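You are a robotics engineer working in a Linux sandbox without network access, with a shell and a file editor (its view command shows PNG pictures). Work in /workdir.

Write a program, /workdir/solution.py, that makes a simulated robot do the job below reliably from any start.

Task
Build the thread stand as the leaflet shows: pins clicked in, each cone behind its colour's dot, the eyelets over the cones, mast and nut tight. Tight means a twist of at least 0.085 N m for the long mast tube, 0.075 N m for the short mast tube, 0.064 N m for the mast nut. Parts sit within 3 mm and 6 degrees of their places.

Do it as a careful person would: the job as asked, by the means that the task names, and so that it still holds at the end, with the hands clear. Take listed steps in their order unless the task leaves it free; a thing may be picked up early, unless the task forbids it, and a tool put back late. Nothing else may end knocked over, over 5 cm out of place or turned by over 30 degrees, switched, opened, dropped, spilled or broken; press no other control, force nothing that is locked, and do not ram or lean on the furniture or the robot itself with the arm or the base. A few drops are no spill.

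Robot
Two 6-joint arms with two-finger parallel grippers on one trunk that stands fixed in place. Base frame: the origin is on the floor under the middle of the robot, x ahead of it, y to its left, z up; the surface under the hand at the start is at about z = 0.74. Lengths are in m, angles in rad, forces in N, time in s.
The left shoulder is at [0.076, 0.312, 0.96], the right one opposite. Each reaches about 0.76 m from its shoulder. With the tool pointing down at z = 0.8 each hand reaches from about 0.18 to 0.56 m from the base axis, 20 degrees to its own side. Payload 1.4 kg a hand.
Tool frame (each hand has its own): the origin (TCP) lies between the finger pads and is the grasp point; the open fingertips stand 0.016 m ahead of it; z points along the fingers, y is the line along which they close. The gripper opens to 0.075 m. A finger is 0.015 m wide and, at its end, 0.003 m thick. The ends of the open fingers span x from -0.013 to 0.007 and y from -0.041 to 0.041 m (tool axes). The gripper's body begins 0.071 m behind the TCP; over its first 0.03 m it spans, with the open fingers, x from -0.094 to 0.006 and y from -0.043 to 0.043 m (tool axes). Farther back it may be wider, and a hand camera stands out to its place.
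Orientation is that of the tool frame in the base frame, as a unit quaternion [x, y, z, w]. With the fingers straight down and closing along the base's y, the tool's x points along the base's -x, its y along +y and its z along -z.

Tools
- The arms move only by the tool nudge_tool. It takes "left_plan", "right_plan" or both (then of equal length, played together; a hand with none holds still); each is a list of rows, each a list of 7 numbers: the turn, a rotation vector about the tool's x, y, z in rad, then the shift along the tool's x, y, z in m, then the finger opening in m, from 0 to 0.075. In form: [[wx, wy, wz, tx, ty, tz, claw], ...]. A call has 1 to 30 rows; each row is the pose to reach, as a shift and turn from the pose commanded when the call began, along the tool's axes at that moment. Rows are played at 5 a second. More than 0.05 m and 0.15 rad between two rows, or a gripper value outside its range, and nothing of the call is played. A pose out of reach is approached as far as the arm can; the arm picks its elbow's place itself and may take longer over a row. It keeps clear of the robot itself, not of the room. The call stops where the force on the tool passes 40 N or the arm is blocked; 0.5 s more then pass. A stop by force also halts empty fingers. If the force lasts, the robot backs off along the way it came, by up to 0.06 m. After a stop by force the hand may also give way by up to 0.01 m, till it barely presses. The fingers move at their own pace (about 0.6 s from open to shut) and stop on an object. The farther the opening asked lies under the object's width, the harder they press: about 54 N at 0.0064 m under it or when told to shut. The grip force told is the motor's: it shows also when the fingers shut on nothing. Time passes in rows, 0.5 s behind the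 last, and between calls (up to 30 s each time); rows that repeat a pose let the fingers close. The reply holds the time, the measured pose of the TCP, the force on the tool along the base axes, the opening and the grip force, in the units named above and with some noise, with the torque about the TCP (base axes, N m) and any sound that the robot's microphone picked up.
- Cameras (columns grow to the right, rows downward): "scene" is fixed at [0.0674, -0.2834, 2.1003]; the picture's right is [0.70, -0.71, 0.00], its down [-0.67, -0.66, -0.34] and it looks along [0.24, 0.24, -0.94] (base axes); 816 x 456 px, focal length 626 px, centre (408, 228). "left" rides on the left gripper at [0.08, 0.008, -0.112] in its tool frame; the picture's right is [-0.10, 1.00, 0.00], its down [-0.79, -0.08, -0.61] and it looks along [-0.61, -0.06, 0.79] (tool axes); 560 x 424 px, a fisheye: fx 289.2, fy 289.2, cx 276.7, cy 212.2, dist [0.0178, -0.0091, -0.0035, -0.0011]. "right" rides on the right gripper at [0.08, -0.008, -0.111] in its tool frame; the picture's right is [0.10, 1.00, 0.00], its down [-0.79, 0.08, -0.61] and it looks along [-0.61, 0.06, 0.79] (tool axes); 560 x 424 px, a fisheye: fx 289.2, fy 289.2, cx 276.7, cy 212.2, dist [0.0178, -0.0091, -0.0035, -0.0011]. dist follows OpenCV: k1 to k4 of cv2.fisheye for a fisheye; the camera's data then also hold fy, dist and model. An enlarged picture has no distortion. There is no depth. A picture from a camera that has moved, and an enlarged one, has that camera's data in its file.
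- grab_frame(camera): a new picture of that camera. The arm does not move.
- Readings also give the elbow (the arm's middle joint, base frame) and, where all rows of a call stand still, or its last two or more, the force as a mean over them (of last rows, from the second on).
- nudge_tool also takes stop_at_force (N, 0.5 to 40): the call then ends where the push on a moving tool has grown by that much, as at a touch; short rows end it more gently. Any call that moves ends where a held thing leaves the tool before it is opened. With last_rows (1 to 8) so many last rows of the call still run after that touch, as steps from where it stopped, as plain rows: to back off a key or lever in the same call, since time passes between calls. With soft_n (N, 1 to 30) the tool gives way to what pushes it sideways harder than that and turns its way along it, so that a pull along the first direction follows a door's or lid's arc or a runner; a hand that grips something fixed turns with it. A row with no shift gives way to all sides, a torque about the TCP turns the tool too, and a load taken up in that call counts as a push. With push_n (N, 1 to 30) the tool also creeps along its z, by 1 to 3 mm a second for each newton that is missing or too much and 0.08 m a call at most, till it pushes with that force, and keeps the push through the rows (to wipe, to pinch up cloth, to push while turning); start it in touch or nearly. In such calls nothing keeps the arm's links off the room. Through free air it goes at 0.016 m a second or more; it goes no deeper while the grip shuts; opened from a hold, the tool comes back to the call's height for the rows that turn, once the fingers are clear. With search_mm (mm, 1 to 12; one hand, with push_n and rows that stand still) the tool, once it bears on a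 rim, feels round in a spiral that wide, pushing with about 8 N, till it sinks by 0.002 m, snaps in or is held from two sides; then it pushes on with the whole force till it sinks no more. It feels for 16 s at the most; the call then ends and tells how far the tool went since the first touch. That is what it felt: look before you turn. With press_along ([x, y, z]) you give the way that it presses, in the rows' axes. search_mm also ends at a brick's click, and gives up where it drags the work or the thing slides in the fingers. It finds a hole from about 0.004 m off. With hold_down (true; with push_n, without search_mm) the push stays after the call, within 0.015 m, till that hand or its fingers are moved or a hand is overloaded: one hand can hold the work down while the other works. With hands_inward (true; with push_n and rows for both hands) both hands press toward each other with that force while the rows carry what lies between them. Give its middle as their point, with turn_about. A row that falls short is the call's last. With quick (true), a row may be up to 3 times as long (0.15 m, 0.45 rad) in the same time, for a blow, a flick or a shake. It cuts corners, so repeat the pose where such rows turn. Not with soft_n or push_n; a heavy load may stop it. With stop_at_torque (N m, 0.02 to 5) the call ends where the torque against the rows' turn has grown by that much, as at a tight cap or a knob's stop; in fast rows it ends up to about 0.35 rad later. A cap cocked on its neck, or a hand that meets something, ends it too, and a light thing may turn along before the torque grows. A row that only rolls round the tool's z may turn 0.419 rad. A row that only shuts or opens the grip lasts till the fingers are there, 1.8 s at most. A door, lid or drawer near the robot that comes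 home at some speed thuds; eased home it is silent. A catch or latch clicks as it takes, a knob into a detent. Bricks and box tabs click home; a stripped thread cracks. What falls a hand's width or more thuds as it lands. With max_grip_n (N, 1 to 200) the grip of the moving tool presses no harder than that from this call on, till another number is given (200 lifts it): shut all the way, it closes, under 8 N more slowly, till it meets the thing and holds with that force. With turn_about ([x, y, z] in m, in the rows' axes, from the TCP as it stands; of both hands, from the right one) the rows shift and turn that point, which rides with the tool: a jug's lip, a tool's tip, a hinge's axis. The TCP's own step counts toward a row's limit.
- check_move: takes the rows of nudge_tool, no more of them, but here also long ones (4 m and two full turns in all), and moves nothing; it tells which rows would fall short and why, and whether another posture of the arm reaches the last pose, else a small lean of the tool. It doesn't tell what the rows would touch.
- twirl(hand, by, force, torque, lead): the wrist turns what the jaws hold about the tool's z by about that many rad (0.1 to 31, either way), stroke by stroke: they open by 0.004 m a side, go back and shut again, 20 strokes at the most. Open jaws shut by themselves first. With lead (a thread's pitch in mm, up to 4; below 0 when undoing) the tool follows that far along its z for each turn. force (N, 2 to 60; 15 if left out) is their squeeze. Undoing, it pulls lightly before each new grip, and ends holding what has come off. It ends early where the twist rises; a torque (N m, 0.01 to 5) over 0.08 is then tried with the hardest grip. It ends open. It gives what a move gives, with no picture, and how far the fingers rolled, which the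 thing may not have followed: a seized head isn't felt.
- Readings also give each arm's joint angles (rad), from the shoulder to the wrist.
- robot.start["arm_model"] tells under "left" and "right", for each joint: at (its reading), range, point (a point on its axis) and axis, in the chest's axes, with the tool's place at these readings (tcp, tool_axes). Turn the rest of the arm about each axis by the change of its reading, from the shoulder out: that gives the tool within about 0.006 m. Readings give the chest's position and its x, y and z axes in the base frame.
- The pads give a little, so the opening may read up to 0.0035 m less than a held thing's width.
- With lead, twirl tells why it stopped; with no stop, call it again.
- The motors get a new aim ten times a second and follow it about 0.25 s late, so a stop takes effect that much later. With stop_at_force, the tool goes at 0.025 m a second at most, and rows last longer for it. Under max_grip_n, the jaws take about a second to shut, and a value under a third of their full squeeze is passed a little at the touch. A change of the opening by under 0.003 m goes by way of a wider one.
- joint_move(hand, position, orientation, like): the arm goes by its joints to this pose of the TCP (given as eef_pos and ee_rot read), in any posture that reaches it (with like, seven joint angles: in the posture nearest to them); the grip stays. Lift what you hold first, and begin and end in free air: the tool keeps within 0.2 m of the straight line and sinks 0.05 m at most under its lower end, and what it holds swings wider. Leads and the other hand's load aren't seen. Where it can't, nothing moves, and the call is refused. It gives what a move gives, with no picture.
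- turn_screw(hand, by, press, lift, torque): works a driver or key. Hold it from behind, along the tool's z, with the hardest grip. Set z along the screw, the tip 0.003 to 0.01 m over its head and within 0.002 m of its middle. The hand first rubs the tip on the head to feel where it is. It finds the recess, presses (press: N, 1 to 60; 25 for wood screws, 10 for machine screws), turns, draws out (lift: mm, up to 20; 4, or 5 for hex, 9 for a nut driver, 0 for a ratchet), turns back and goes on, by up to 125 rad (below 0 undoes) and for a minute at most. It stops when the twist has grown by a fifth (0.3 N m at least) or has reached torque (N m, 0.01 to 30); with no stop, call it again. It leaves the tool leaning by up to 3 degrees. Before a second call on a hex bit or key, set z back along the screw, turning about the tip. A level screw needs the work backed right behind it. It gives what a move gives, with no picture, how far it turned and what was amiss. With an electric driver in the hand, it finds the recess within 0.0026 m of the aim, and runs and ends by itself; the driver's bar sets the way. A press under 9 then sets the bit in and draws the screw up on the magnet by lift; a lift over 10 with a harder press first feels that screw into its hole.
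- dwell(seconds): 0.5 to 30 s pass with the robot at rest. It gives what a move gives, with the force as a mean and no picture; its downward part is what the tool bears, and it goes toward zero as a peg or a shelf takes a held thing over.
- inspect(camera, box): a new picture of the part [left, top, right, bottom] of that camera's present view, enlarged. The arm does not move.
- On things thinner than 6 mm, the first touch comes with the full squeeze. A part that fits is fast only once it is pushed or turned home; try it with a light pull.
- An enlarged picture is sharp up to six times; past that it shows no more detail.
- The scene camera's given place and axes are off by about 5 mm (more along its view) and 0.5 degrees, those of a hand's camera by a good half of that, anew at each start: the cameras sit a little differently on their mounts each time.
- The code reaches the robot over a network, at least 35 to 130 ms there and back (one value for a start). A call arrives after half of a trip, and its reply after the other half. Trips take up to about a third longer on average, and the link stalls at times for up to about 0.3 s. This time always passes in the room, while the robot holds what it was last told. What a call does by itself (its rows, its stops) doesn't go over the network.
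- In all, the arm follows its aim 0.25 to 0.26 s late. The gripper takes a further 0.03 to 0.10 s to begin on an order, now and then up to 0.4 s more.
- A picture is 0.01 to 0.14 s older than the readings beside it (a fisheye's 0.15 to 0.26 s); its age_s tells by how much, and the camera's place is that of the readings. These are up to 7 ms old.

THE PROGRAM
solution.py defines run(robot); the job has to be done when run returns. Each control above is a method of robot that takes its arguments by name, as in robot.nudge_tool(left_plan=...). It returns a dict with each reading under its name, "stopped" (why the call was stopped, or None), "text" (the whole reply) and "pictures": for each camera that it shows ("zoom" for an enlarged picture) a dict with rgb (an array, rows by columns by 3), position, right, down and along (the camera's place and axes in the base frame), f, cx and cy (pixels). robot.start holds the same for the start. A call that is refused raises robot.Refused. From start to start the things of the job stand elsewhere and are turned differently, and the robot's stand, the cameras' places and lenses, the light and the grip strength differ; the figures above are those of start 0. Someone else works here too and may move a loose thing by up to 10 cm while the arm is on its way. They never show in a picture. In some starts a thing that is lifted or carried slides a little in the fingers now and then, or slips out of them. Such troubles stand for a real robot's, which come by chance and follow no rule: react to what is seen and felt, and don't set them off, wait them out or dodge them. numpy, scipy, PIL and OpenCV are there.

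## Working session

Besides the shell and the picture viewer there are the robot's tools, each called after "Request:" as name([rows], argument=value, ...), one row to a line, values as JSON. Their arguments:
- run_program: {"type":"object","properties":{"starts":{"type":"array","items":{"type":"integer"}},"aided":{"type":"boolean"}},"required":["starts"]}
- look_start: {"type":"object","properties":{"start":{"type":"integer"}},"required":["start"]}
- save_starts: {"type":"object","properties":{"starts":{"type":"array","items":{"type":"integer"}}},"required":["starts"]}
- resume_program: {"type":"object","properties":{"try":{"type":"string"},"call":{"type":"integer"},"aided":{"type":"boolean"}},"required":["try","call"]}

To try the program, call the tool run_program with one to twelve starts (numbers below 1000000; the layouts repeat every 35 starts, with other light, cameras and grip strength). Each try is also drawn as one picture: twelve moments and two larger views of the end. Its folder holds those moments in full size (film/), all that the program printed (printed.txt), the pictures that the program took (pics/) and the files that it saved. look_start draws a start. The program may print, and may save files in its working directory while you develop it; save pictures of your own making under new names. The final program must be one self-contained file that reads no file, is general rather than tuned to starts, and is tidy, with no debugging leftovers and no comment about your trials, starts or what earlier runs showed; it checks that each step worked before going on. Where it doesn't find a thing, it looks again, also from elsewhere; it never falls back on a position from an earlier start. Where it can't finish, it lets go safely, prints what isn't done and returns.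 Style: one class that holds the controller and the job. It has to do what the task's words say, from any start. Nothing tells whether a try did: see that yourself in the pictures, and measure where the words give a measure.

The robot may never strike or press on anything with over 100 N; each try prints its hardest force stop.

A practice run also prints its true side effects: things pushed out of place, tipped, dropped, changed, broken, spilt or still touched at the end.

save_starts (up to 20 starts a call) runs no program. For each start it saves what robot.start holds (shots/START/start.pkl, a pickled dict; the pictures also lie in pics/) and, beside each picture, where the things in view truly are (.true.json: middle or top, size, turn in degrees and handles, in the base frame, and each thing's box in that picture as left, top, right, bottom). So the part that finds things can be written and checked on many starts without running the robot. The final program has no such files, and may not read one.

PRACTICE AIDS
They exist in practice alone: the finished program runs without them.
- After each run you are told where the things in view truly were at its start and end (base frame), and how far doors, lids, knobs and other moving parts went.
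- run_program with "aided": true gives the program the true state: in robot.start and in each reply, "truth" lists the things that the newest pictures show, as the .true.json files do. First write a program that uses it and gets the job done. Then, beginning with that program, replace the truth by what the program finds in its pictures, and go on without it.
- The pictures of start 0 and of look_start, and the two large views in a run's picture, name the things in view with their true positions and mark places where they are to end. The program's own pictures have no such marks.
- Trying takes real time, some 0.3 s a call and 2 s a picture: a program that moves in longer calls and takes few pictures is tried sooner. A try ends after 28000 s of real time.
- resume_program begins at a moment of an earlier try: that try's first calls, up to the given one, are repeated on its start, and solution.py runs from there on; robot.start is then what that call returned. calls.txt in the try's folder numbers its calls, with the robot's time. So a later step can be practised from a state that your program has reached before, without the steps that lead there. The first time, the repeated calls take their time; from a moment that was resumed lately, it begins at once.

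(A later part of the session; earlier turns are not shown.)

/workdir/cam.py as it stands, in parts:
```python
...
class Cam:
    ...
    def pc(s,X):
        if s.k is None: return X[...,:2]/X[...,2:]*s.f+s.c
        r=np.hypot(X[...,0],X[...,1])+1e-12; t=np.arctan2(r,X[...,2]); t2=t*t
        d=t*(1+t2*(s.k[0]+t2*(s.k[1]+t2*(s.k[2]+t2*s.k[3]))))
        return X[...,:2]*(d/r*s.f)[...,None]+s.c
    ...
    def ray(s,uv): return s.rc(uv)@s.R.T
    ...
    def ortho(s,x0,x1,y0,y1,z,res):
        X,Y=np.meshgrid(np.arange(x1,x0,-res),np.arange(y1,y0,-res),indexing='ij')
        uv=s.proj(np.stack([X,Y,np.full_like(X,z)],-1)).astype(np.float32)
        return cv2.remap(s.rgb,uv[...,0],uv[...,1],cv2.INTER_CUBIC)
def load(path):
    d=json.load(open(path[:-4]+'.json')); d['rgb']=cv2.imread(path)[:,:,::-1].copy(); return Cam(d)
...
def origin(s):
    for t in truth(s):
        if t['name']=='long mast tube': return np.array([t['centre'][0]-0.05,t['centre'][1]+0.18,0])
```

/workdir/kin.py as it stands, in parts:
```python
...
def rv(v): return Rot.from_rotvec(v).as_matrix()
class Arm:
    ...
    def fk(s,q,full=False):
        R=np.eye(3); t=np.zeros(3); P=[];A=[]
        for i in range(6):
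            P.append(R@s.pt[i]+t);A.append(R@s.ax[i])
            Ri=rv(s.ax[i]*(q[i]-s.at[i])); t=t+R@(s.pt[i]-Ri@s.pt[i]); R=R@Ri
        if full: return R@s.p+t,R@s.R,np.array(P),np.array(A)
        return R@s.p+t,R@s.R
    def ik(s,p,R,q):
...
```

View /workdir/pics/a.png

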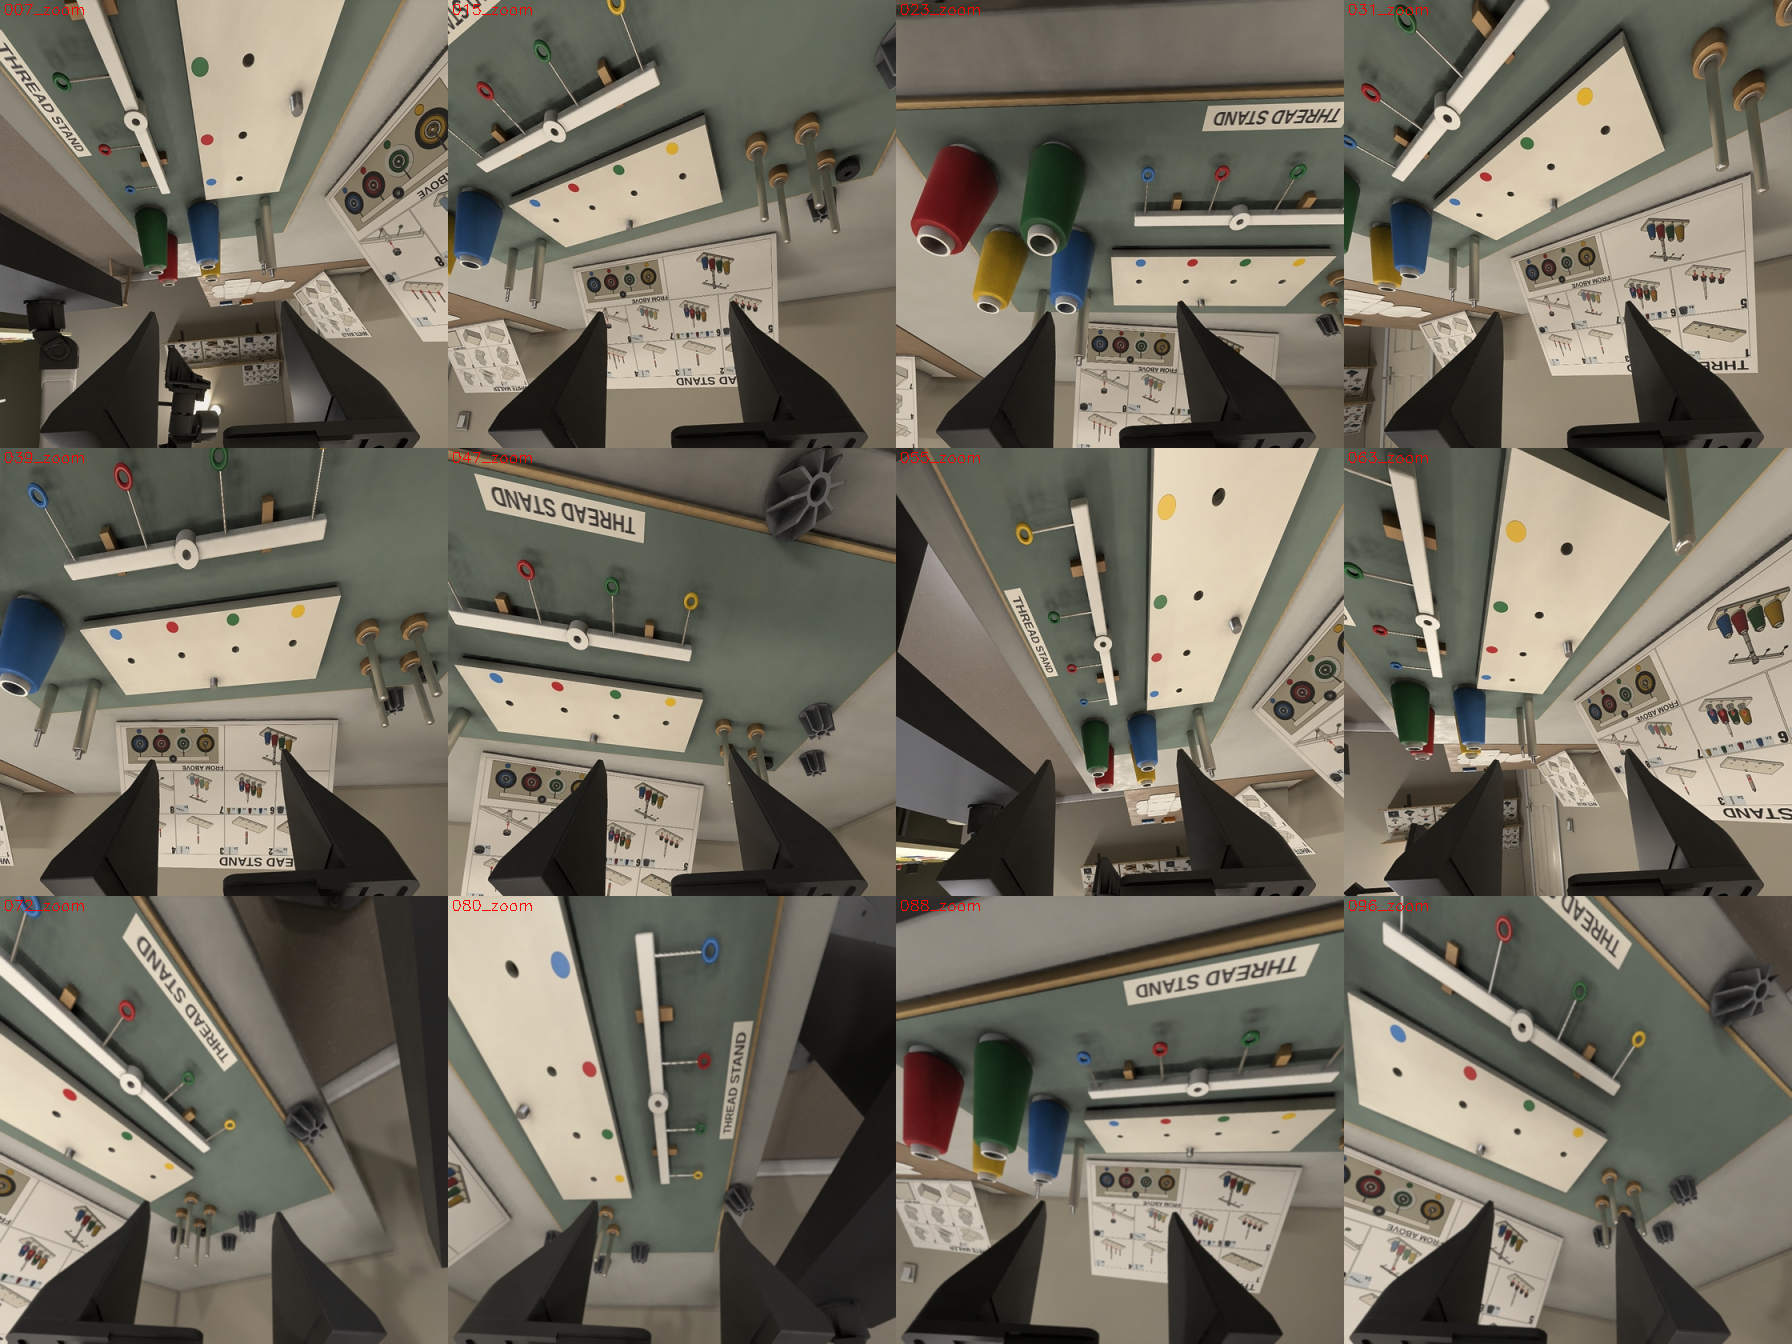

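```bash
cd /workdir; sed -i 's/X,Y=np.meshgrid(np.arange(x1,x0,-res),np.arange(y1,y0,-res),indexing=.ij.)/X,Y=np.meshgrid(x1-res*np.arange(round((x1-x0)\/res)),y1-res*np.arange(round((y1-y0)\/res)),indexing="ij")/' cam.py; cat > e1.py <<'E'
from cam import *
ims=[]
for s in range(35):
    st=pickle.load(open(f'shots/{s}/start.pkl','rb')); c=Cam(st['pictures']['scene']); o=origin(s)
    ims.append(c.ortho(o[0]-0.25,o[0]+0.25,o[1]-0.4,o[1]+0.4,0.751,0.001))
im=np.median(np.array(ims),0).astype(np.uint8)[:,:,::-1].copy()
c=load('runs/006_start12/pics/134_scene.png'); o=origin(12)
im2=c.ortho(o[0]-0.25,o[0]+0.25,o[1]-0.4,o[1]+0.4,0.767,0.001)[:,:,::-1].copy()
im=np.vstack([im,im2])
cv2.imwrite('pics/a.png',im)
E
python3 e1.py
```

```text
(no output)
```

View /workdir/pics/a.png

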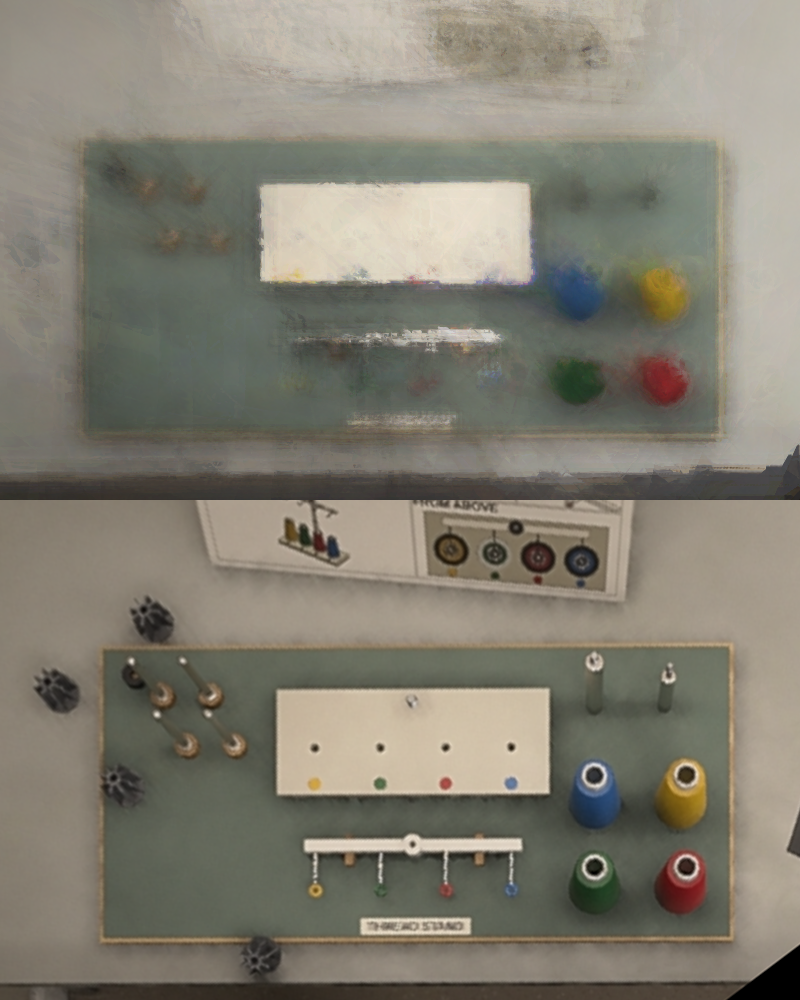

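```bash
cd /workdir; cat > marks.py <<'E'
from cam import *
def blobs(rgb):
    """small spots on a bright plain ground -> list of (u,v,kind,area)"""
    f=rgb.astype(np.float32); mn=cv2.GaussianBlur(f.min(2),(0,0),0.6)
    out=[]
    bg=cv2.morphologyEx(mn,cv2.MORPH_CLOSE,cv2.getStructuringElement(cv2.MORPH_ELLIPSE,(41,41)))
    m=((mn<0.72*bg)&(bg>110)).astype(np.uint8)
    n,lab,st,ce=cv2.connectedComponentsWithStats(m)
    H,W=m.shape
    for i in range(1,n):
        x,y,w,h,a=st[i]
        if a<4 or w>60 or h>60 or a<0.4*w*h or x<4 or y<4 or x+w>W-4 or y+h>H-4: continue
        sl=np.s_[y-4:y+h+4,x-4:x+w+4]; b=(lab[sl]==i).astype(np.uint8)
        d=cv2.distanceTransform(1-b,cv2.DIST_L2,3)
        ring=(d>1.9)&(d<3.5); p=f[sl]; g=np.median(p[ring],0)
        if g.min()<105 or np.percentile(p[ring].min(1),15)<0.8*g.min() or g.min()<0.7*g.max(): continue
        rel=p/g; dk=1-rel.min(2); core=(b>0)&(dk>=np.percentile(dk[b>0],60)); c=np.median(rel[core],0)
        wgt=np.clip(dk/np.median(dk[core]),0,1); wgt=np.clip((wgt-0.15)/0.7,0,1)*(d<2)
        yy,xx=np.mgrid[sl]
        r,gg,bb=c
        if c.max()-c.min()<0.1: kind='hole'
        elif r>bb+0.2 and gg>bb+0.15 and r>0.7: kind='yellow'
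        elif r>gg+0.1 and r>bb: kind='red'
        elif bb>gg and bb>r+0.1: kind='blue'
        elif gg>r: kind='green'
        else: kind='hole'
        out.append(((wgt*xx).sum()/wgt.sum(),(wgt*yy).sum()/wgt.sum(),kind,wgt.sum()))
    return out
E
cat > e2.py <<'E'
from marks import *
from scipy.optimize import least_squares
import itertools
np.set_printoptions(precision=4,suppress=True,linewidth=200)
K=['yellow','green','red','blue']
def model(g):
    s,dx=g[:2]
    ys=np.array([1.5,.5,-.5,-1.5])*s
    return np.array([[-dx,y,0] for y in ys]+[[0,y,0] for y in ys])
kinds=K+['hole']*4
views=[]
for run,s in [('006_start4',4),('006_start12',12),('006_start20',20)]:
    st,log=pickle.load(open(f'runs/{run}/log.pkl','rb')); O=origin(s)+[0.005,0,0.767]
    last=None
    for n,k,r in log:
        if n=='dwell': last=r
        if n in('grab_frame','inspect') and k['camera']!='scene':
            c=Cam(list(r['pictures'].values())[0]); B=blobs(c.rgb); M=model([0.066,0.036])+O
            if not B: continue
            uv=np.array([b[:2] for b in B]); rays=c.ray(uv); d=M-c.p; d/=np.linalg.norm(d,axis=1)[:,None]
            same=np.array([[b[2]==kk for b in B] for kk in kinds])
            best=(0,None)
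            pairs=[(i,j) for i in range(8) for j in range(len(B)) if same[i,j] and d[i]@rays[j]>np.cos(0.15)]
            for (i,j),(i2,j2) in itertools.combinations(pairs,2):
                if i==i2 or j==j2: continue
                Rr,_=Rot.align_vectors(d[[i,i2]],rays[[j,j2]])
                if Rr.magnitude()>0.16: continue
                e=np.linalg.norm(d[:,None]-Rr.apply(rays)[None],axis=2)+~same
                sc=np.clip(1-e.min(1)/0.025,0,1).sum()
                if sc>best[0]: best=(sc,[(a,e[a].argmin()) for a in range(8) if e[a].min()<0.025])
            if best[1] and len(best[1])>=5:
                views.append(dict(run=run,s=s,hand=k['camera'],zoom=n=='inspect',cam=c,O=O,idx=[a for a,b in best[1]],uv=uv[[b for a,b in best[1]]],read=last,st=st))
            else: print('miss',run,n,len(B),best[0])
print(len(views))
def res(v,x,g):
    c=v['cam']; R=Rot.from_rotvec(x[3:]).as_matrix()@c.R
    return (c.pc((model(g)[v['idx']]+v['O']-c.p-x[:3])@R)-v['uv']).ravel()
for dx in [0.035,0.0355,0.036,0.0365,0.037]:
    tot=[]
    for v in views:
        o=least_squares(lambda x:res(v,x,[0.066,dx]),np.zeros(6)); tot.append(np.sqrt(np.mean(o.fun**2)))
        if dx==0.036: v['x']=o.x; v['rms']=tot[-1]
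    print(dx,np.median(tot),np.mean(tot))
for v in views:
    if v['s']==12 and not v['zoom']: print(v['hand'][0],len(v['idx']),'%.2f'%v['rms'],(v['x'][:3]*1000).round(1),np.degrees(v['x'][3:]).round(1),v['read'][v['hand']+'_joint angles'])
pickle.dump(views,open('views.pkl','wb'))
E
python3 e2.py
```

```text
miss 006_start4 grab_frame 50 3.8579181358098964
miss 006_start4 grab_frame 83 2.9135711008658527
miss 006_start12 grab_frame 46 3.83014905002494
miss 006_start12 grab_frame 36 3.8040297641438565
miss 006_start20 grab_frame 54 3.906160051540061
miss 006_start20 grab_frame 67 3.8617678543921565
138
0.035 0.2293588821905204 0.2418760441255658
0.0355 0.16232127689394782 0.16780282125172757
0.036 0.09579063236024579 0.09877026810944274
0.0365 0.05153703961436373 0.05255885848406169
0.037 0.07532605247057916 0.08130582992169835
l 6 0.12 [ -7.9 -10.7   4.5] [-4.2 -0.6  1. ] [1.038, 0.485, 0.0, 1.438, 0.939, 2.372, 1.201]
l 8 0.07 [-6.3 -2.8  3.8] [-3.8 -1.5  0.6] [0.679, -0.059, 0.0, 1.976, 0.618, 1.785, 0.295]
l 5 0.03 [-8.1 -2.3  1.2] [-4.1 -0.8  0.3] [0.81, -0.082, 0.0, 1.904, 0.642, 1.532, -0.044]
l 8 0.08 [ -8.9 -11.7   0.2] [-3.6 -0.4  1.7] [1.105, 0.969, 0.0, 0.59, 1.389, 1.96, 1.1]
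l 7 0.07 [-3.7 -3.6  1.3] [-3.6 -0.8  1.2] [0.719, 0.553, 0.0, 1.157, 1.037, 1.688, 0.262]
l 7 0.09 [-6.9 -2.5  2.5] [-3.6 -1.6  0.3] [0.618, -0.014, 0.0, 2.079, 0.337, 1.593, 0.024]
l 7 0.11 [-5.  0. -1.] [-3.2 -2.4  1. ] [0.431, 0.353, 0.0, 1.672, 0.585, 1.531, -0.075]
l 8 0.06 [-6.2 -6.6  3.9] [-3.8 -0.9  1. ] [0.831, 0.344, 0.0, 1.517, 0.869, 1.925, 0.684]
l 8 0.10 [-7.2  0.  -5.3] [-3.5 -1.4  1.7] [0.66, 0.634, 0.0, 1.147, 1.234, 1.513, -0.456]
l 8 0.09 [-5.3 -5.   5. ] [-3.6 -1.1  1.5] [0.766, 0.26, 0.0, 1.733, 0.934, 1.892, 0.948]
l 8 0.07 [-4.1 -1.  -1.2] [-3.5 -1.6  1. ] [0.567, 0.377, 0.0, 1.55, 0.791, 1.583, 0.023]
l 6 0.07 [-7.9  0.  -4.1] [-3.4 -1.6  1.3] [0.583, 0.3, 0.0, 1.593, 0.958, 1.115, -0.972]
l 8 0.09 [-8.5  1.9 -5.2] [-3.7 -1.6  1.7] [0.634, 0.403, 0.0, 1.312, 1.292, 1.438, -0.771]
l 6 0.05 [-5.3 -0.9 -0.2] [-2.9 -2.1  0.4] [0.367, 0.208, 0.0, 1.981, 0.284, 1.045, -0.569]
l 8 0.06 [-11.8 -10.3   0.8] [-3.7  0.2  1.4] [1.138, 0.552, 0.0, 1.197, 1.072, 1.758, 0.52]
r 8 0.10 [-3.1 -1.   0.1] [0.2 0.6 1.4] [0.97, 0.175, 0.0, 1.813, 0.716, 1.656, 0.183]
r 8 0.11 [-3.  -3.6 -3.2] [ 0.7 -0.3  1.6] [0.735, -0.236, 0.0, 2.168, 0.7, 1.401, -0.288]
r 6 0.08 [-2.2 -3.  -5.2] [ 1.2 -0.   1.3] [0.723, 0.37, 0.0, 1.522, 1.031, 1.401, -0.658]
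r 8 0.12 [ 1.8 -1.8  1.6] [0.7 1.  1.1] [0.731, 0.389, 0.0, 1.346, 1.08, 1.669, 0.281]
r 6 0.05 [-3.8  1.2 -0.2] [-0.2  1.5  0.6] [1.18, 0.065, 0.0, 2.108, 0.894, 2.449, 1.464]
r 8 0.12 [-1.  -3.4 -4.1] [ 1.1 -0.2  1.3] [0.464, 0.218, 0.0, 1.714, 0.922, 1.494, -0.264]
r 8 0.11 [1.1 1.5 1.2] [0.5 1.2 1.1] [0.785, 0.667, 0.0, 0.972, 1.246, 1.667, 0.372]
r 8 0.13 [-1.6 -2.1 -2.6] [ 0.4 -0.3  1.6] [0.634, -0.124, 0.0, 2.288, 0.29, 1.388, -0.213]
r 7 0.10 [-2.7 -4.1 -6.1] [ 1.4 -0.5  1.1] [0.394, 0.349, 0.0, 1.468, 1.14, 1.459, -0.541]
r 7 0.13 [-0.9 -1.1 -1.4] [0.6 0.5 1.2] [0.744, 0.335, 0.0, 1.543, 0.937, 1.487, -0.22]
r 8 0.12 [ 0.6 -3.  -5.3] [ 0.9 -0.8  1.4] [0.237, -0.133, 0.0, 2.194, 0.532, 1.15, -0.593]
r 8 0.10 [-1.8 -2.1  0.4] [1.  0.6 1.3] [0.679, 0.005, 0.0, 1.822, 1.101, 1.813, 0.853]
r 6 0.12 [-2.7 -3.8 -6.3] [ 1.3 -0.6  1.1] [0.538, 0.679, 0.0, 1.063, 1.098, 1.559, -0.045]
r 8 0.06 [-3.9  3.9  0.5] [-0.1  1.1  1.1] [1.047, 0.51, 0.0, 1.098, 1.272, 1.998, 0.998]
r 8 0.11 [-3.2  0.2 -0.8] [-0.2  0.7  1.4] [1.011, 0.072, 0.0, 1.99, 0.494, 2.154, 0.696]
```

```bash
cd /workdir; cat > e3.py <<'E'
from cam import *
from kin import *
from scipy.optimize import least_squares
np.set_printoptions(precision=2,suppress=True,linewidth=200)
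views=pickle.load(open('views.pkl','rb'))
def model(s,dx):
    ys=np.array([1.5,.5,-.5,-1.5])*s
    return np.array([[-dx,y,0] for y in ys]+[[0,y,0] for y in ys])
for s in [4,12,20]:
  for h in ['left','right']:
    V=[v for v in views if v['s']==s and v['hand']==h]
    a=Arm(V[0]['st'],h)
    # mount as given
    Ms=[];dp=[]
    for v in V:
        r=v['read']; q=np.delete(r[h+'_joint angles'],2); p,R=a.fk(q)
        Rr=Rot.from_quat(r[h+'_ee_rot']).as_matrix(); pr=np.array(r[h+'_eef_pos'])
        dp.append(np.r_[(p-pr)*1000,np.degrees(Rot.from_matrix(R@Rr.T).as_rotvec())])
        Ms.append((Rr.T@(v['cam'].p-pr),Rr.T@v['cam'].R))
    mp=np.mean([m[0] for m in Ms],0); mR=Rot.from_matrix([m[1] for m in Ms]).mean().as_matrix()
    print(s,h,'fk-read std',np.std(dp,0),'mean',np.mean(dp,0),'mount',mp*1000,np.std([m[0] for m in Ms],0)*1000)
    for v in V:
        R=v['cam'].R@mR.T; p=v['cam'].p-R@mp
        v['q'],e=a.ik(p,R,np.delete(v['read'][h+'_joint angles'],2))
        p,R,P,A=a.fk(v['q'],True)
        # gravity torque, lumped masses
        pts=[(P[1]+P[2])/2,(P[2]+P[3])/2,P[3],P[5]+0.03*R[:,2]]; ms=[1.5,1.0,0.5,1.0]; first=[1,2,3,6]
        v['g']=np.array([sum(m*np.cross(c-P[j],[0,0,-9.81])@A[j] for m,c,f in zip(ms,pts,first) if f>=j and (f>j or j<3)) for j in range(6)])
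    def res(x,use):
        out=[]
        x=x*use
        for v in V:
            p,R=a.fk(v['q']+x[:6]+x[12:18]*v['g'])
            cp=p+R@(mp+x[6:9]); cR=R@rv(x[9:12])@mR
            sc=0.0655+x[18]
            M=model(sc,0.555*sc)@rv(x[22:25]).T+v['O']+x[19:22]
            out.append((v['cam'].pc((M[v['idx']]-cp)@cR)-v['uv']).ravel()*289/v['cam'].f)
        return np.concatenate(out+[x*0.3])
    for name,use in [('offs+mount',[1]*12+[0]*6+[1,1,1,1,0,0,0]),('+sag',[1]*12+[0,1,1,1,1,0]+[1,1,1,1,0,0,0]),('+tilt',[1]*12+[0,1,1,1,1,0]+[1,1,1,1,1,1,0])]:
        use=np.array(use); o=least_squares(res,np.zeros(25),args=(use,)); x=o.x
        print('   ',name,'rms %.2f'%np.sqrt(np.mean(o.fun**2)),'dq',np.degrees(x[:6]),'mnt',x[6:9]*1000,np.degrees(x[9:12]),'sag',np.degrees(x[13:17]),'s %.2f'%(65.5+x[18]*1000),'O',x[19:22]*1000,np.degrees(x[22:24]))
E
python3 e3.py
```

```text
4 left fk-read std [0.24 0.26 0.23 0.05 0.05 0.06] mean [ 0.12  0.2   0.21 -0.01  0.02  0.02] mount [  80.31    7.93 -111.08] [0.25 0.23 0.21]
    offs+mount rms 0.46 dq [-0.03  0.56  0.22 -1.33  0.27  0.93] mnt [-0.6  -0.87 -0.56] [ 0.01 -0.09 -0.82] sag [-400.16  261.65    0.16    0.  ] s 65.05 O [ 1.13 -1.67 -2.31] [0. 0.]
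    +sag rms 0.44 dq [-0.02 -0.94  1.15 -1.05  0.21  0.89] mnt [-1.02 -1.36  2.02] [-0.03 -0.21 -0.87] sag [ 0.08 -0.08  0.43  0.84] s 64.61 O [-2.03  0.57  0.43] [0. 0.]
    +tilt rms 0.40 dq [-0.17 -0.63  1.12 -1.    0.18  0.87] mnt [-1.2  -0.96  1.54] [ 0.07 -0.22 -0.89] sag [ 0.08 -0.09  0.43  0.76] s 64.48 O [-2.1   1.92 -0.89] [-0.06  1.4 ]
4 right fk-read std [0.28 0.19 0.23 0.05 0.07 0.05] mean [ 0.02  0.19  0.06 -0.01  0.   -0.01] mount [  80.23   -7.95 -111.47] [0.16 0.13 0.18]
    offs+mount rms 0.33 dq [ 0.64  0.05  0.22 -1.14  1.   -0.61] mnt [ 1.61  1.54 -4.08] [ 0.21 -0.48 -0.68] sag [-398.19  177.9    -0.6    -0.  ] s 65.18 O [1.64 0.49 1.07] [0. 0.]
    +sag rms 0.30 dq [ 0.52 -0.42  0.44 -1.06  0.89 -0.7 ] mnt [ 0.78  2.29 -2.77] [ 0.28 -0.33 -0.71] sag [ 0.03 -0.04  0.37  0.01] s 64.91 O [ 0.69 -0.03  1.9 ] [0. 0.]
    +tilt rms 0.28 dq [ 0.44 -0.5   0.5  -1.03  0.88 -0.71] mnt [ 0.63  1.97 -2.36] [ 0.22 -0.33 -0.7 ] sag [ 0.04 -0.05  0.44  0.11] s 64.83 O [ 0.76 -0.63  1.59] [0.1 0.8]
12 left fk-read std [0.26 0.32 0.21 0.06 0.06 0.06] mean [-0.11  0.15  0.08 -0.02 -0.02  0.  ] mount [  80.25    7.92 -111.15] [0.2  0.13 0.19]
    offs+mount rms 0.45 dq [-0.02  0.58  0.02 -3.54 -1.35  0.93] mnt [ 0.2  -1.12  0.93] [-0.05 -0.25 -0.89] sag [-314.08  685.52    0.      0.  ] s 64.92 O [10.39 -5.18 -3.41] [0. 0.]
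    +sag rms 0.44 dq [-0.02  0.5   0.69 -3.5  -1.35  0.88] mnt [ 1.03 -1.22  3.5 ] [-0.03 -0.41 -0.92] sag [ 0.   -0.15  0.47  0.63] s 64.96 O [10.74 -5.7  -4.77] [0. 0.]
    +tilt rms 0.41 dq [-0.26  0.28  0.85 -3.53 -1.46  0.92] mnt [ 1.94 -0.66  3.13] [ 0.08 -0.53 -0.86] sag [-0.   -0.16  0.41  0.44] s 64.95 O [11.5  -4.76 -3.55] [-0.48  0.59]
12 right fk-read std [0.23 0.18 0.15 0.05 0.06 0.06] mean [-0.09  0.2   0.06 -0.03 -0.02 -0.04] mount [  80.25   -7.67 -111.47] [0.2  0.12 0.12]
    offs+mount rms 0.46 dq [-0.28  0.93 -0.23 -0.65 -1.35 -0.51] mnt [-0.26  2.    0.01] [-0.    0.09 -0.54] sag [215.26 -54.63  -0.08  -0.  ] s 65.04 O [ 0.26  2.88 -0.14] [0. 0.]
    +sag rms 0.43 dq [-0.32  0.49 -1.16 -0.78 -1.39 -0.53] mnt [0.5  2.39 5.52] [ 0.11 -0.12 -0.56] sag [0.03 0.25 0.4  1.39] s 64.83 O [-0.34  2.35 -5.13] [0. 0.]
    +tilt rms 0.39 dq [-0.45  0.29 -1.01 -0.76 -1.39 -0.51] mnt [0.12 1.69 5.82] [-0.02 -0.08 -0.57] sag [0.04 0.23 0.45 1.52] s 64.77 O [ 0.02  1.34 -5.28] [0.25 1.31]
20 left fk-read std [0.28 0.28 0.37 0.06 0.1  0.08] mean [-0.13  0.49 -0.3   0.04 -0.01 -0.  ] mount [  80.17    7.77 -110.95] [0.15 0.23 0.16]
    offs+mount rms 0.41 dq [ 0.18  0.92 -1.07 -0.09  0.71  0.06] mnt [-2.73  4.29 -4.61] [-0.03  0.12 -0.08] sag [177.29 -11.25   1.71   0.  ] s 64.88 O [2.65 0.11 5.34] [0. 0.]
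    +sag rms 0.40 dq [ 0.18  1.58 -3.26 -0.1   0.77  0.04] mnt [-2.49  4.64 -5.55] [ 0.04  0.25 -0.12] sag [-0.02  0.36 -0.51 -0.68] s 65.04 O [ 4.15 -0.44  3.02] [0. 0.]
    +tilt rms 0.36 dq [ 0.01  1.94 -3.55 -0.16  0.75  0.07] mnt [-2.73  5.07 -6.96] [ 0.13  0.35 -0.11] sag [-0.03  0.41 -0.75 -1.22] s 64.96 O [4.69 0.81 2.01] [-0.25  1.08]
20 right fk-read std [0.27 0.27 0.2  0.05 0.05 0.05] mean [ 0.03  0.3  -0.28 -0.03  0.    0.02] mount [  80.24   -7.71 -111.45] [0.2  0.21 0.14]
    offs+mount rms 0.44 dq [-0.71  0.33 -0.82  3.56 -2.36 -1.09] mnt [-2.19  2.96 -2.64] [ 0.37  0.13 -1.12] sag [ 485.7  -106.24    0.34   -0.  ] s 64.84 O [-12.84   3.69  10.56] [0. 0.]
    +sag rms 0.41 dq [-0.67  2.6  -2.44  3.28 -2.38 -1.05] mnt [ 0.01  2.09 -1.3 ] [ 0.28 -0.02 -1.06] sag [-0.09  0.13 -0.04 -0.17] s 65.32 O [-8.95  6.74  1.67] [0. 0.]
    +tilt rms 0.40 dq [-0.67  3.8  -3.15  3.24 -2.39 -1.02] mnt [-0.51  2.19  0.42] [ 0.3   0.02 -1.09] sag [-0.11  0.19  0.1   0.37] s 65.24 O [-9.69  6.4  -7.02] [-0.47  1.19]
```

```bash
cd /workdir; cat > e4.py <<'E'
from cam import *
from kin import *
from scipy.optimize import least_squares
np.set_printoptions(precision=2,suppress=True,linewidth=220)
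views=pickle.load(open('views.pkl','rb'))
ys=np.array([1.5,.5,-.5,-1.5])*0.065
M0=np.array([[-0.036,y,0] for y in ys]+[[0,y,0] for y in ys])
sets=[]
for s in [4,12,20]:
  st,log=pickle.load(open(f'runs/006_start{s}/log.pkl','rb'))
  for h in ['left','right']:
    V=[v for v in views if v['s']==s and v['hand']==h]
    a=Arm(V[0]['st'],h); Ms=[]
    seq=[np.delete(st[h+'_joint angles'],2)]+[np.delete(r[h+'_joint angles'],2) for n,k,r in log if n=='dwell']
    ts=[0]+[r['t'] for n,k,r in log if n=='dwell']
    for v in V:
        r=v['read']; Rr=Rot.from_quat(r[h+'_ee_rot']).as_matrix(); pr=np.array(r[h+'_eef_pos'])
        Ms.append((Rr.T@(v['cam'].p-pr),Rr.T@v['cam'].R))
        i=ts.index(r['t']); v['dir']=np.sign(seq[i]-seq[i-1])
    mp=np.mean([m[0] for m in Ms],0); mR=Rot.from_matrix([m[1] for m in Ms]).mean().as_matrix()
    for v in V:
        R=v['cam'].R@mR.T; p=v['cam'].p-R@mp
        v['q'],e=a.ik(p,R,np.delete(v['read'][h+'_joint angles'],2))
        p,R,P,A=a.fk(v['q'],True); v['fk']=(p,R,P,A)
        pts=[(P[1]+P[2])/2,(P[2]+P[3])/2,P[4],P[5]+0.03*R[:,2]]; ms=[1.5,1.0,0.5,1.0]; first=[1,2,3,5]
        v['g']=np.array([sum(m*np.cross(c-P[j],[0,0,-9.81])@A[j] for m,c,f in zip(ms,pts,first) if f>=j) for j in range(6)])
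    sets.append((s,h,V,a,mp,mR))
pickle.dump(sets,open('sets.pkl','wb'))
N=46
def res(x,use,V,a,mp,mR):
    out=[]; x=x*use
    for v in V:
        dq=x[:6]+x[12:18]*v['g']+x[24:30]*v['dir']
        p,R=a.fk(v['q']+dq)
        p0,R0,P,A=v['fk']; Jp=np.cross(A,p0-P).T
        p=p+Jp@x[30:36]+x[18]*(p-p0)
        cp=p+R@(mp+x[6:9]); cR=R@rv(x[9:12])@mR
        M=M0+v['O']+x[19:22]
        out.append((v['cam'].pc((M[v['idx']]-cp)@cR)-v['uv']).ravel()*289/v['cam'].f)
    w=np.full(N,3.); w[6:9]=30; w[9:12]=20; w[18]=0.01
    return np.concatenate(out+[x*w+(1-use)*0])
def U(*sl):
    u=np.zeros(N); u[:12]=1
    for a,b in sl: u[a:b]=1
    return u
for s,h,V,a,mp,mR in sets:
    print(s,h)
    for name,use in [('O',U((19,22))),('scale',U((18,19))),('scale+O',U((18,22))),('O+dir',U((19,22),(24,30))),('O+dir+sag',U((19,22),(24,30),(13,18))),('sc+dir+sag',U((18,19),(24,30),(13,18)))]:
        o=least_squares(res,np.zeros(N),args=(use,V,a,mp,mR),x_scale=0.01,max_nfev=8); x=o.x*use
        print('  %-10s'%name,'%.2f'%np.sqrt(np.mean(o.fun[:-N]**2)),'dq',np.degrees(x[:6]).round(1),'mnt',(x[6:9]*1000).round(1),np.degrees(x[9:12]).round(1),'sag',np.degrees(x[13:18]).round(1),'k %.2f'%x[18],'O',(x[19:22]*1000).round(1),'dir',np.degrees(x[24:30]))
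E
time python3 e4.py
```

```text
4 left
  O          0.47 dq [-0.   0.6  0.2 -1.3  0.3  1.7] mnt [-0.6  0.9 -0.5] [ 0.  -0.1 -0.1] sag [ 0. -0.  0. -0.  0.] k -0.00 O [ 1.  -1.4 -2.4] dir [-0. -0. -0.  0. -0.  0.]
  scale      0.50 dq [ 0.   0.8 -0.1 -1.1  0.4  1.7] mnt [ 0.3  1.8 -0.2] [ 0.3 -0.3 -0.1] sag [ 0.  0. -0. -0. -0.] k -0.44 O [0. 0. 0.] dir [ 0.  0.  0.  0.  0. -0.]
  scale+O    0.47 dq [ 0.   0.8  0.2 -1.5  0.3  1.7] mnt [-0.7  0.7 -0.5] [ 0.  -0.1 -0. ] sag [-0. -0.  0.  0.  0.] k -0.22 O [ 0.7 -1.5 -2.3] dir [-0.  0. -0.  0. -0.  0.]
  O+dir      0.41 dq [-0.   0.7 -0.1 -0.9  0.3  1.7] mnt [0.3 1.6 0.2] [ 0.2 -0.4 -0.1] sag [ 0. -0.  0. -0.  0.] k -0.00 O [ 1.1 -0.7 -2.3] dir [-0.02 -0.   -0.01 -0.04 -0.1   0.01]
  O+dir+sag  0.40 dq [ 0.  -0.1  0.9 -1.2  0.3  1.7] mnt [-0.1  1.   1.7] [ 0.1 -0.3 -0.1] sag [ 0.  -0.1  0.3  0.4 -0. ] k 0.00 O [ 0.3 -1.1 -1.8] dir [-0.02 -0.   -0.   -0.04 -0.09 -0.02]
  sc+dir+sag 0.40 dq [-0.  -0.3  0.8 -0.9  0.3  1.7] mnt [-0.1  1.6  1. ] [ 0.2 -0.3 -0.1] sag [ 0.  -0.1  0.2  0.2  0. ] k 0.14 O [-0.  0. -0.] dir [-0.02  0.   -0.   -0.03 -0.09 -0.  ]
4 right
  O          0.35 dq [ 0.6  0.2  0.1 -1.1  1.  -1.2] mnt [ 1.6  2.8 -4.1] [ 0.2 -0.5 -0.1] sag [ 0.  0.  0. -0. -0.] k -0.00 O [ 1.4 -0.1  0.9] dir [ 0.  0. -0.  0. -0. -0.]
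  scale      0.37 dq [ 0.8  0.4  0.2 -1.3  1.  -1.1] mnt [ 2.1  3.  -3.6] [ 0.3 -0.5 -0.1] sag [-0.  0.  0.  0.  0.] k -0.24 O [0. 0. 0.] dir [ 0. -0.  0.  0. -0. -0.]
  scale+O    0.34 dq [ 0.7  0.3  0.1 -1.2  1.  -1.1] mnt [ 1.4  2.7 -4. ] [ 0.2 -0.5 -0.1] sag [-0. -0. -0.  0. -0.] k -0.22 O [ 1.1 -0.1  1.2] dir [ 0. -0. -0. -0.  0.  0.]
  O+dir      0.31 dq [ 0.6  0.1 -0.  -0.8  1.  -1.2] mnt [ 1.4  2.9 -4. ] [ 0.2 -0.5 -0.1] sag [ 0. -0. -0.  0. -0.] k -0.00 O [ 1.1 -0.2  1.7] dir [ 0.03 -0.01 -0.   -0.02 -0.04  0.01]
  O+dir+sag  0.26 dq [ 0.6 -0.7  0.2 -1.1  0.9 -1.3] mnt [ 1.2  3.6 -2.3] [ 0.3 -0.4 -0.1] sag [ 0.   0.   0.2  0.2 -0. ] k -0.00 O [ 0.7 -0.2  1.5] dir [ 0.03 -0.02  0.01  0.   -0.04 -0.03]
  sc+dir+sag 0.27 dq [ 0.6 -0.8  0.2 -1.2  0.9 -1.3] mnt [ 1.5  3.7 -1.1] [ 0.3 -0.5 -0.1] sag [ 0.   0.1  0.3  0.5 -0. ] k 0.00 O [ 0. -0. -0.] dir [ 0.02 -0.02  0.01  0.01 -0.05 -0.02]
12 left
  O          0.46 dq [-0.   0.5  0.  -3.6 -1.4  1.8] mnt [0.1 0.7 0.9] [-0.1 -0.2 -0.1] sag [-0. -0. -0. -0.  0.] k -0.00 O [10.5 -5.4 -3.3] dir [-0.  0.  0.  0.  0.  0.]
  scale      1.07 dq [ 0.5  1.  -1.3 -2.2 -1.9  2.1] mnt [4.6 0.8 2.4] [ 0.  -1.1 -0.2] sag [ 0. -0.  0. -0.  0.] k -0.56 O [ 0. -0.  0.] dir [-0. -0. -0. -0.  0. -0.]
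  scale+O    0.46 dq [-0.   0.6  0.  -3.6 -1.4  1.8] mnt [0.  0.5 1. ] [-0.1 -0.2 -0. ] sag [ 0.  0.  0.  0. -0.] k -0.04 O [10.3 -5.4 -3.5] dir [-0.  0. -0.  0.  0. -0.]
  O+dir      0.43 dq [-0.1  0.8 -0.1 -3.6 -1.4  1.7] mnt [-0.3  0.7  0.8] [-0.  -0.2 -0.1] sag [0. 0. 0. 0. 0.] k 0.00 O [11.1 -5.3 -4.8] dir [ 0.   -0.03 -0.01 -0.02 -0.03 -0.04]
  O+dir+sag  0.41 dq [-0.1  0.5  0.3 -3.6 -1.4  1.7] mnt [0.1 0.5 2.8] [-0.  -0.2 -0. ] sag [ 0.  -0.1  0.4  0.4  0. ] k -0.00 O [11.2 -5.9 -4.5] dir [-0.01 -0.02 -0.01 -0.02 -0.04 -0.1 ]
  sc+dir+sag 0.68 dq [ 0.1 -2.7  2.4 -3.6 -1.9  1.9] mnt [-0.3  0.4  0.8] [-0.  -0.2 -0. ] sag [ 0.2 -0.1 -0.   0.5  0. ] k -0.32 O [0. 0. 0.] dir [ 0.06  0.02  0.02 -0.02 -0.07 -0.01]
12 right
  O          0.47 dq [-0.3  1.  -0.3 -0.6 -1.4 -1. ] mnt [-0.2  3.   0. ] [-0.   0.1 -0.1] sag [-0.  0.  0.  0. -0.] k -0.00 O [ 0.1  2.7 -0.2] dir [ 0.  0.  0. -0.  0.  0.]
  scale      0.52 dq [-0.4  0.8 -0.3 -0.3 -1.3 -1. ] mnt [0.5 2.  0.3] [-0.2 -0.  -0.1] sag [-0.  0. -0.  0.  0.] k 0.21 O [0. 0. 0.] dir [0. 0. 0. 0. 0. 0.]
  scale+O    0.47 dq [-0.2  0.7 -0.2 -0.4 -1.2 -0.9] mnt [-0.1  2.7  0.2] [-0.1  0.1 -0.1] sag [-0. -0. -0. -0. -0.] k 0.46 O [-0.1  2.8 -0.7] dir [ 0.  0.  0. -0. -0.  0.]
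  O+dir      0.42 dq [-0.3  1.1 -0.2 -0.8 -1.3 -1. ] mnt [0.1 2.9 1.2] [ 0.   0.1 -0.1] sag [-0.  0. -0.  0.  0.] k 0.00 O [ 0.3  2.5 -2.4] dir [-0.02 -0.17 -0.11 -0.01 -0.04  0.04]
  O+dir+sag  0.37 dq [-0.4  1.  -0.2 -1.3 -1.5 -1.1] mnt [1.  4.8 4.6] [ 0.3  0.2 -0.1] sag [0.  0.  0.5 0.1 0. ] k -0.00 O [ 1.1  3.7 -5.9] dir [-0.06 -0.17 -0.1   0.02 -0.09 -0.04]
  sc+dir+sag 0.44 dq [-0.5  0.3  0.4 -0.7 -1.3 -1.1] mnt [0.1 2.9 0.6] [-0.   0.2 -0.1] sag [ 0.  -0.1  0.1 -0.5  0. ] k 0.12 O [ 0.  0. -0.] dir [-0.02 -0.22 -0.14  0.   -0.07  0.01]
20 left
  O          0.42 dq [ 0.2  0.8 -1.  -0.1  0.7  0.1] mnt [-2.7  4.4 -4.6] [-0.   0.1 -0.1] sag [-0. -0.  0. -0.  0.] k -0.00 O [ 2.9 -0.3  5.5] dir [0. 0. 0. 0. 0. 0.]
  scale      0.48 dq [ 0.3  0.9 -0.6 -0.2  0.6  0.1] mnt [-0.9  4.7 -2.6] [ 0.1 -0.1 -0.1] sag [-0.  0.  0.  0.  0.] k 0.24 O [0. 0. 0.] dir [0. 0. 0. 0. 0. 0.]
  scale+O    0.42 dq [ 0.3  1.2 -1.4 -0.1  0.8  0.1] mnt [-2.9  4.5 -4.5] [-0.   0.2 -0.1] sag [-0.  0. -0. -0. -0.] k -0.30 O [ 2.8 -0.4  5.4] dir [0. 0. 0. 0. 0. 0.]
  O+dir      0.34 dq [ 0.2  1.3 -0.8 -0.3  0.6  0.1] mnt [-1.   3.6 -2.8] [-0.2  0.  -0.1] sag [ 0. -0. -0. -0.  0.] k 0.00 O [ 1.4 -0.1 -2. ] dir [ 0.05 -0.04 -0.01 -0.02 -0.02  0.05]
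  O+dir+sag  0.32 dq [ 0.3 -0.6 -0.3 -0.5  0.6  0.1] mnt [-0.3  3.1  3.7] [-0.2 -0.1 -0.1] sag [0.1 0.1 0.4 1.8 0. ] k 0.00 O [-1.   0.2 -3.8] dir [ 0.08 -0.01  0.   -0.   -0.02  0.03]
  sc+dir+sag 0.32 dq [ 0.3 -0.  -1.4 -0.3  0.7  0.2] mnt [-1.4  3.5 -0.7] [-0.2  0.1 -0.1] sag [0.1 0.2 0.  0.7 0. ] k -0.24 O [-0.  0. -0.] dir [ 0.08 -0.02  0.   -0.   -0.02  0.02]
20 right
  O          0.45 dq [-0.7  0.2 -0.7  3.5 -2.4 -2.1] mnt [-2.2  4.9 -2.8] [ 0.3  0.2 -0.1] sag [-0.  0. -0.  0.  0.] k -0.00 O [-12.5   4.1  10.5] dir [-0.  0. -0.  0. -0.  0.]
  scale      0.78 dq [-2.4  1.8  0.6  1.  -2.1 -2.9] mnt [-5.8  1.9 -4.8] [-0.2  0.8 -0.3] sag [-0. -0. -0. -0.  0.] k -0.43 O [ 0. -0.  0.] dir [0. 0. 0. 0. 0. 0.]
  scale+O    0.43 dq [-0.8  0.3 -0.8  3.7 -2.5 -2.1] mnt [-1.3  4.5 -3. ] [ 0.3 -0.  -0.1] sag [ 0.  0. -0. -0.  0.] k -0.24 O [-11.3   4.5  10.2] dir [-0.  0. -0.  0. -0.  0.]
  O+dir      0.42 dq [-0.6  0.6 -0.9  3.4 -2.4 -2. ] mnt [-2.2  4.7 -2. ] [ 0.4  0.2 -0.1] sag [-0. -0. -0. -0. -0.] k 0.00 O [-12.    4.9   8.2] dir [ 0.   -0.08 -0.05 -0.04 -0.01 -0.04]
  O+dir+sag  0.41 dq [-0.7  1.8 -1.3  3.2 -2.4 -2. ] mnt [-0.8  4.5 -0.2] [ 0.4  0.1 -0.1] sag [-0.  -0.   0.2  0.1  0. ] k -0.00 O [-10.4   5.5   2.9] dir [-0.01 -0.06 -0.03 -0.04 -0.01 -0.01]
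  sc+dir+sag 0.64 dq [-1.8  4.2 -1.2  2.5 -2.1 -2.5] mnt [-2.   1.7 -5.1] [-0.2  0.4 -0.3] sag [-0.1 -0.2 -0.1 -1.5  0. ] k -0.16 O [-0.  0.  0.] dir [-0.05  0.06  0.11 -0.   -0.01  0.07]
real	1m58.936s
user	2m20.466s
sys	0m1.043s
```

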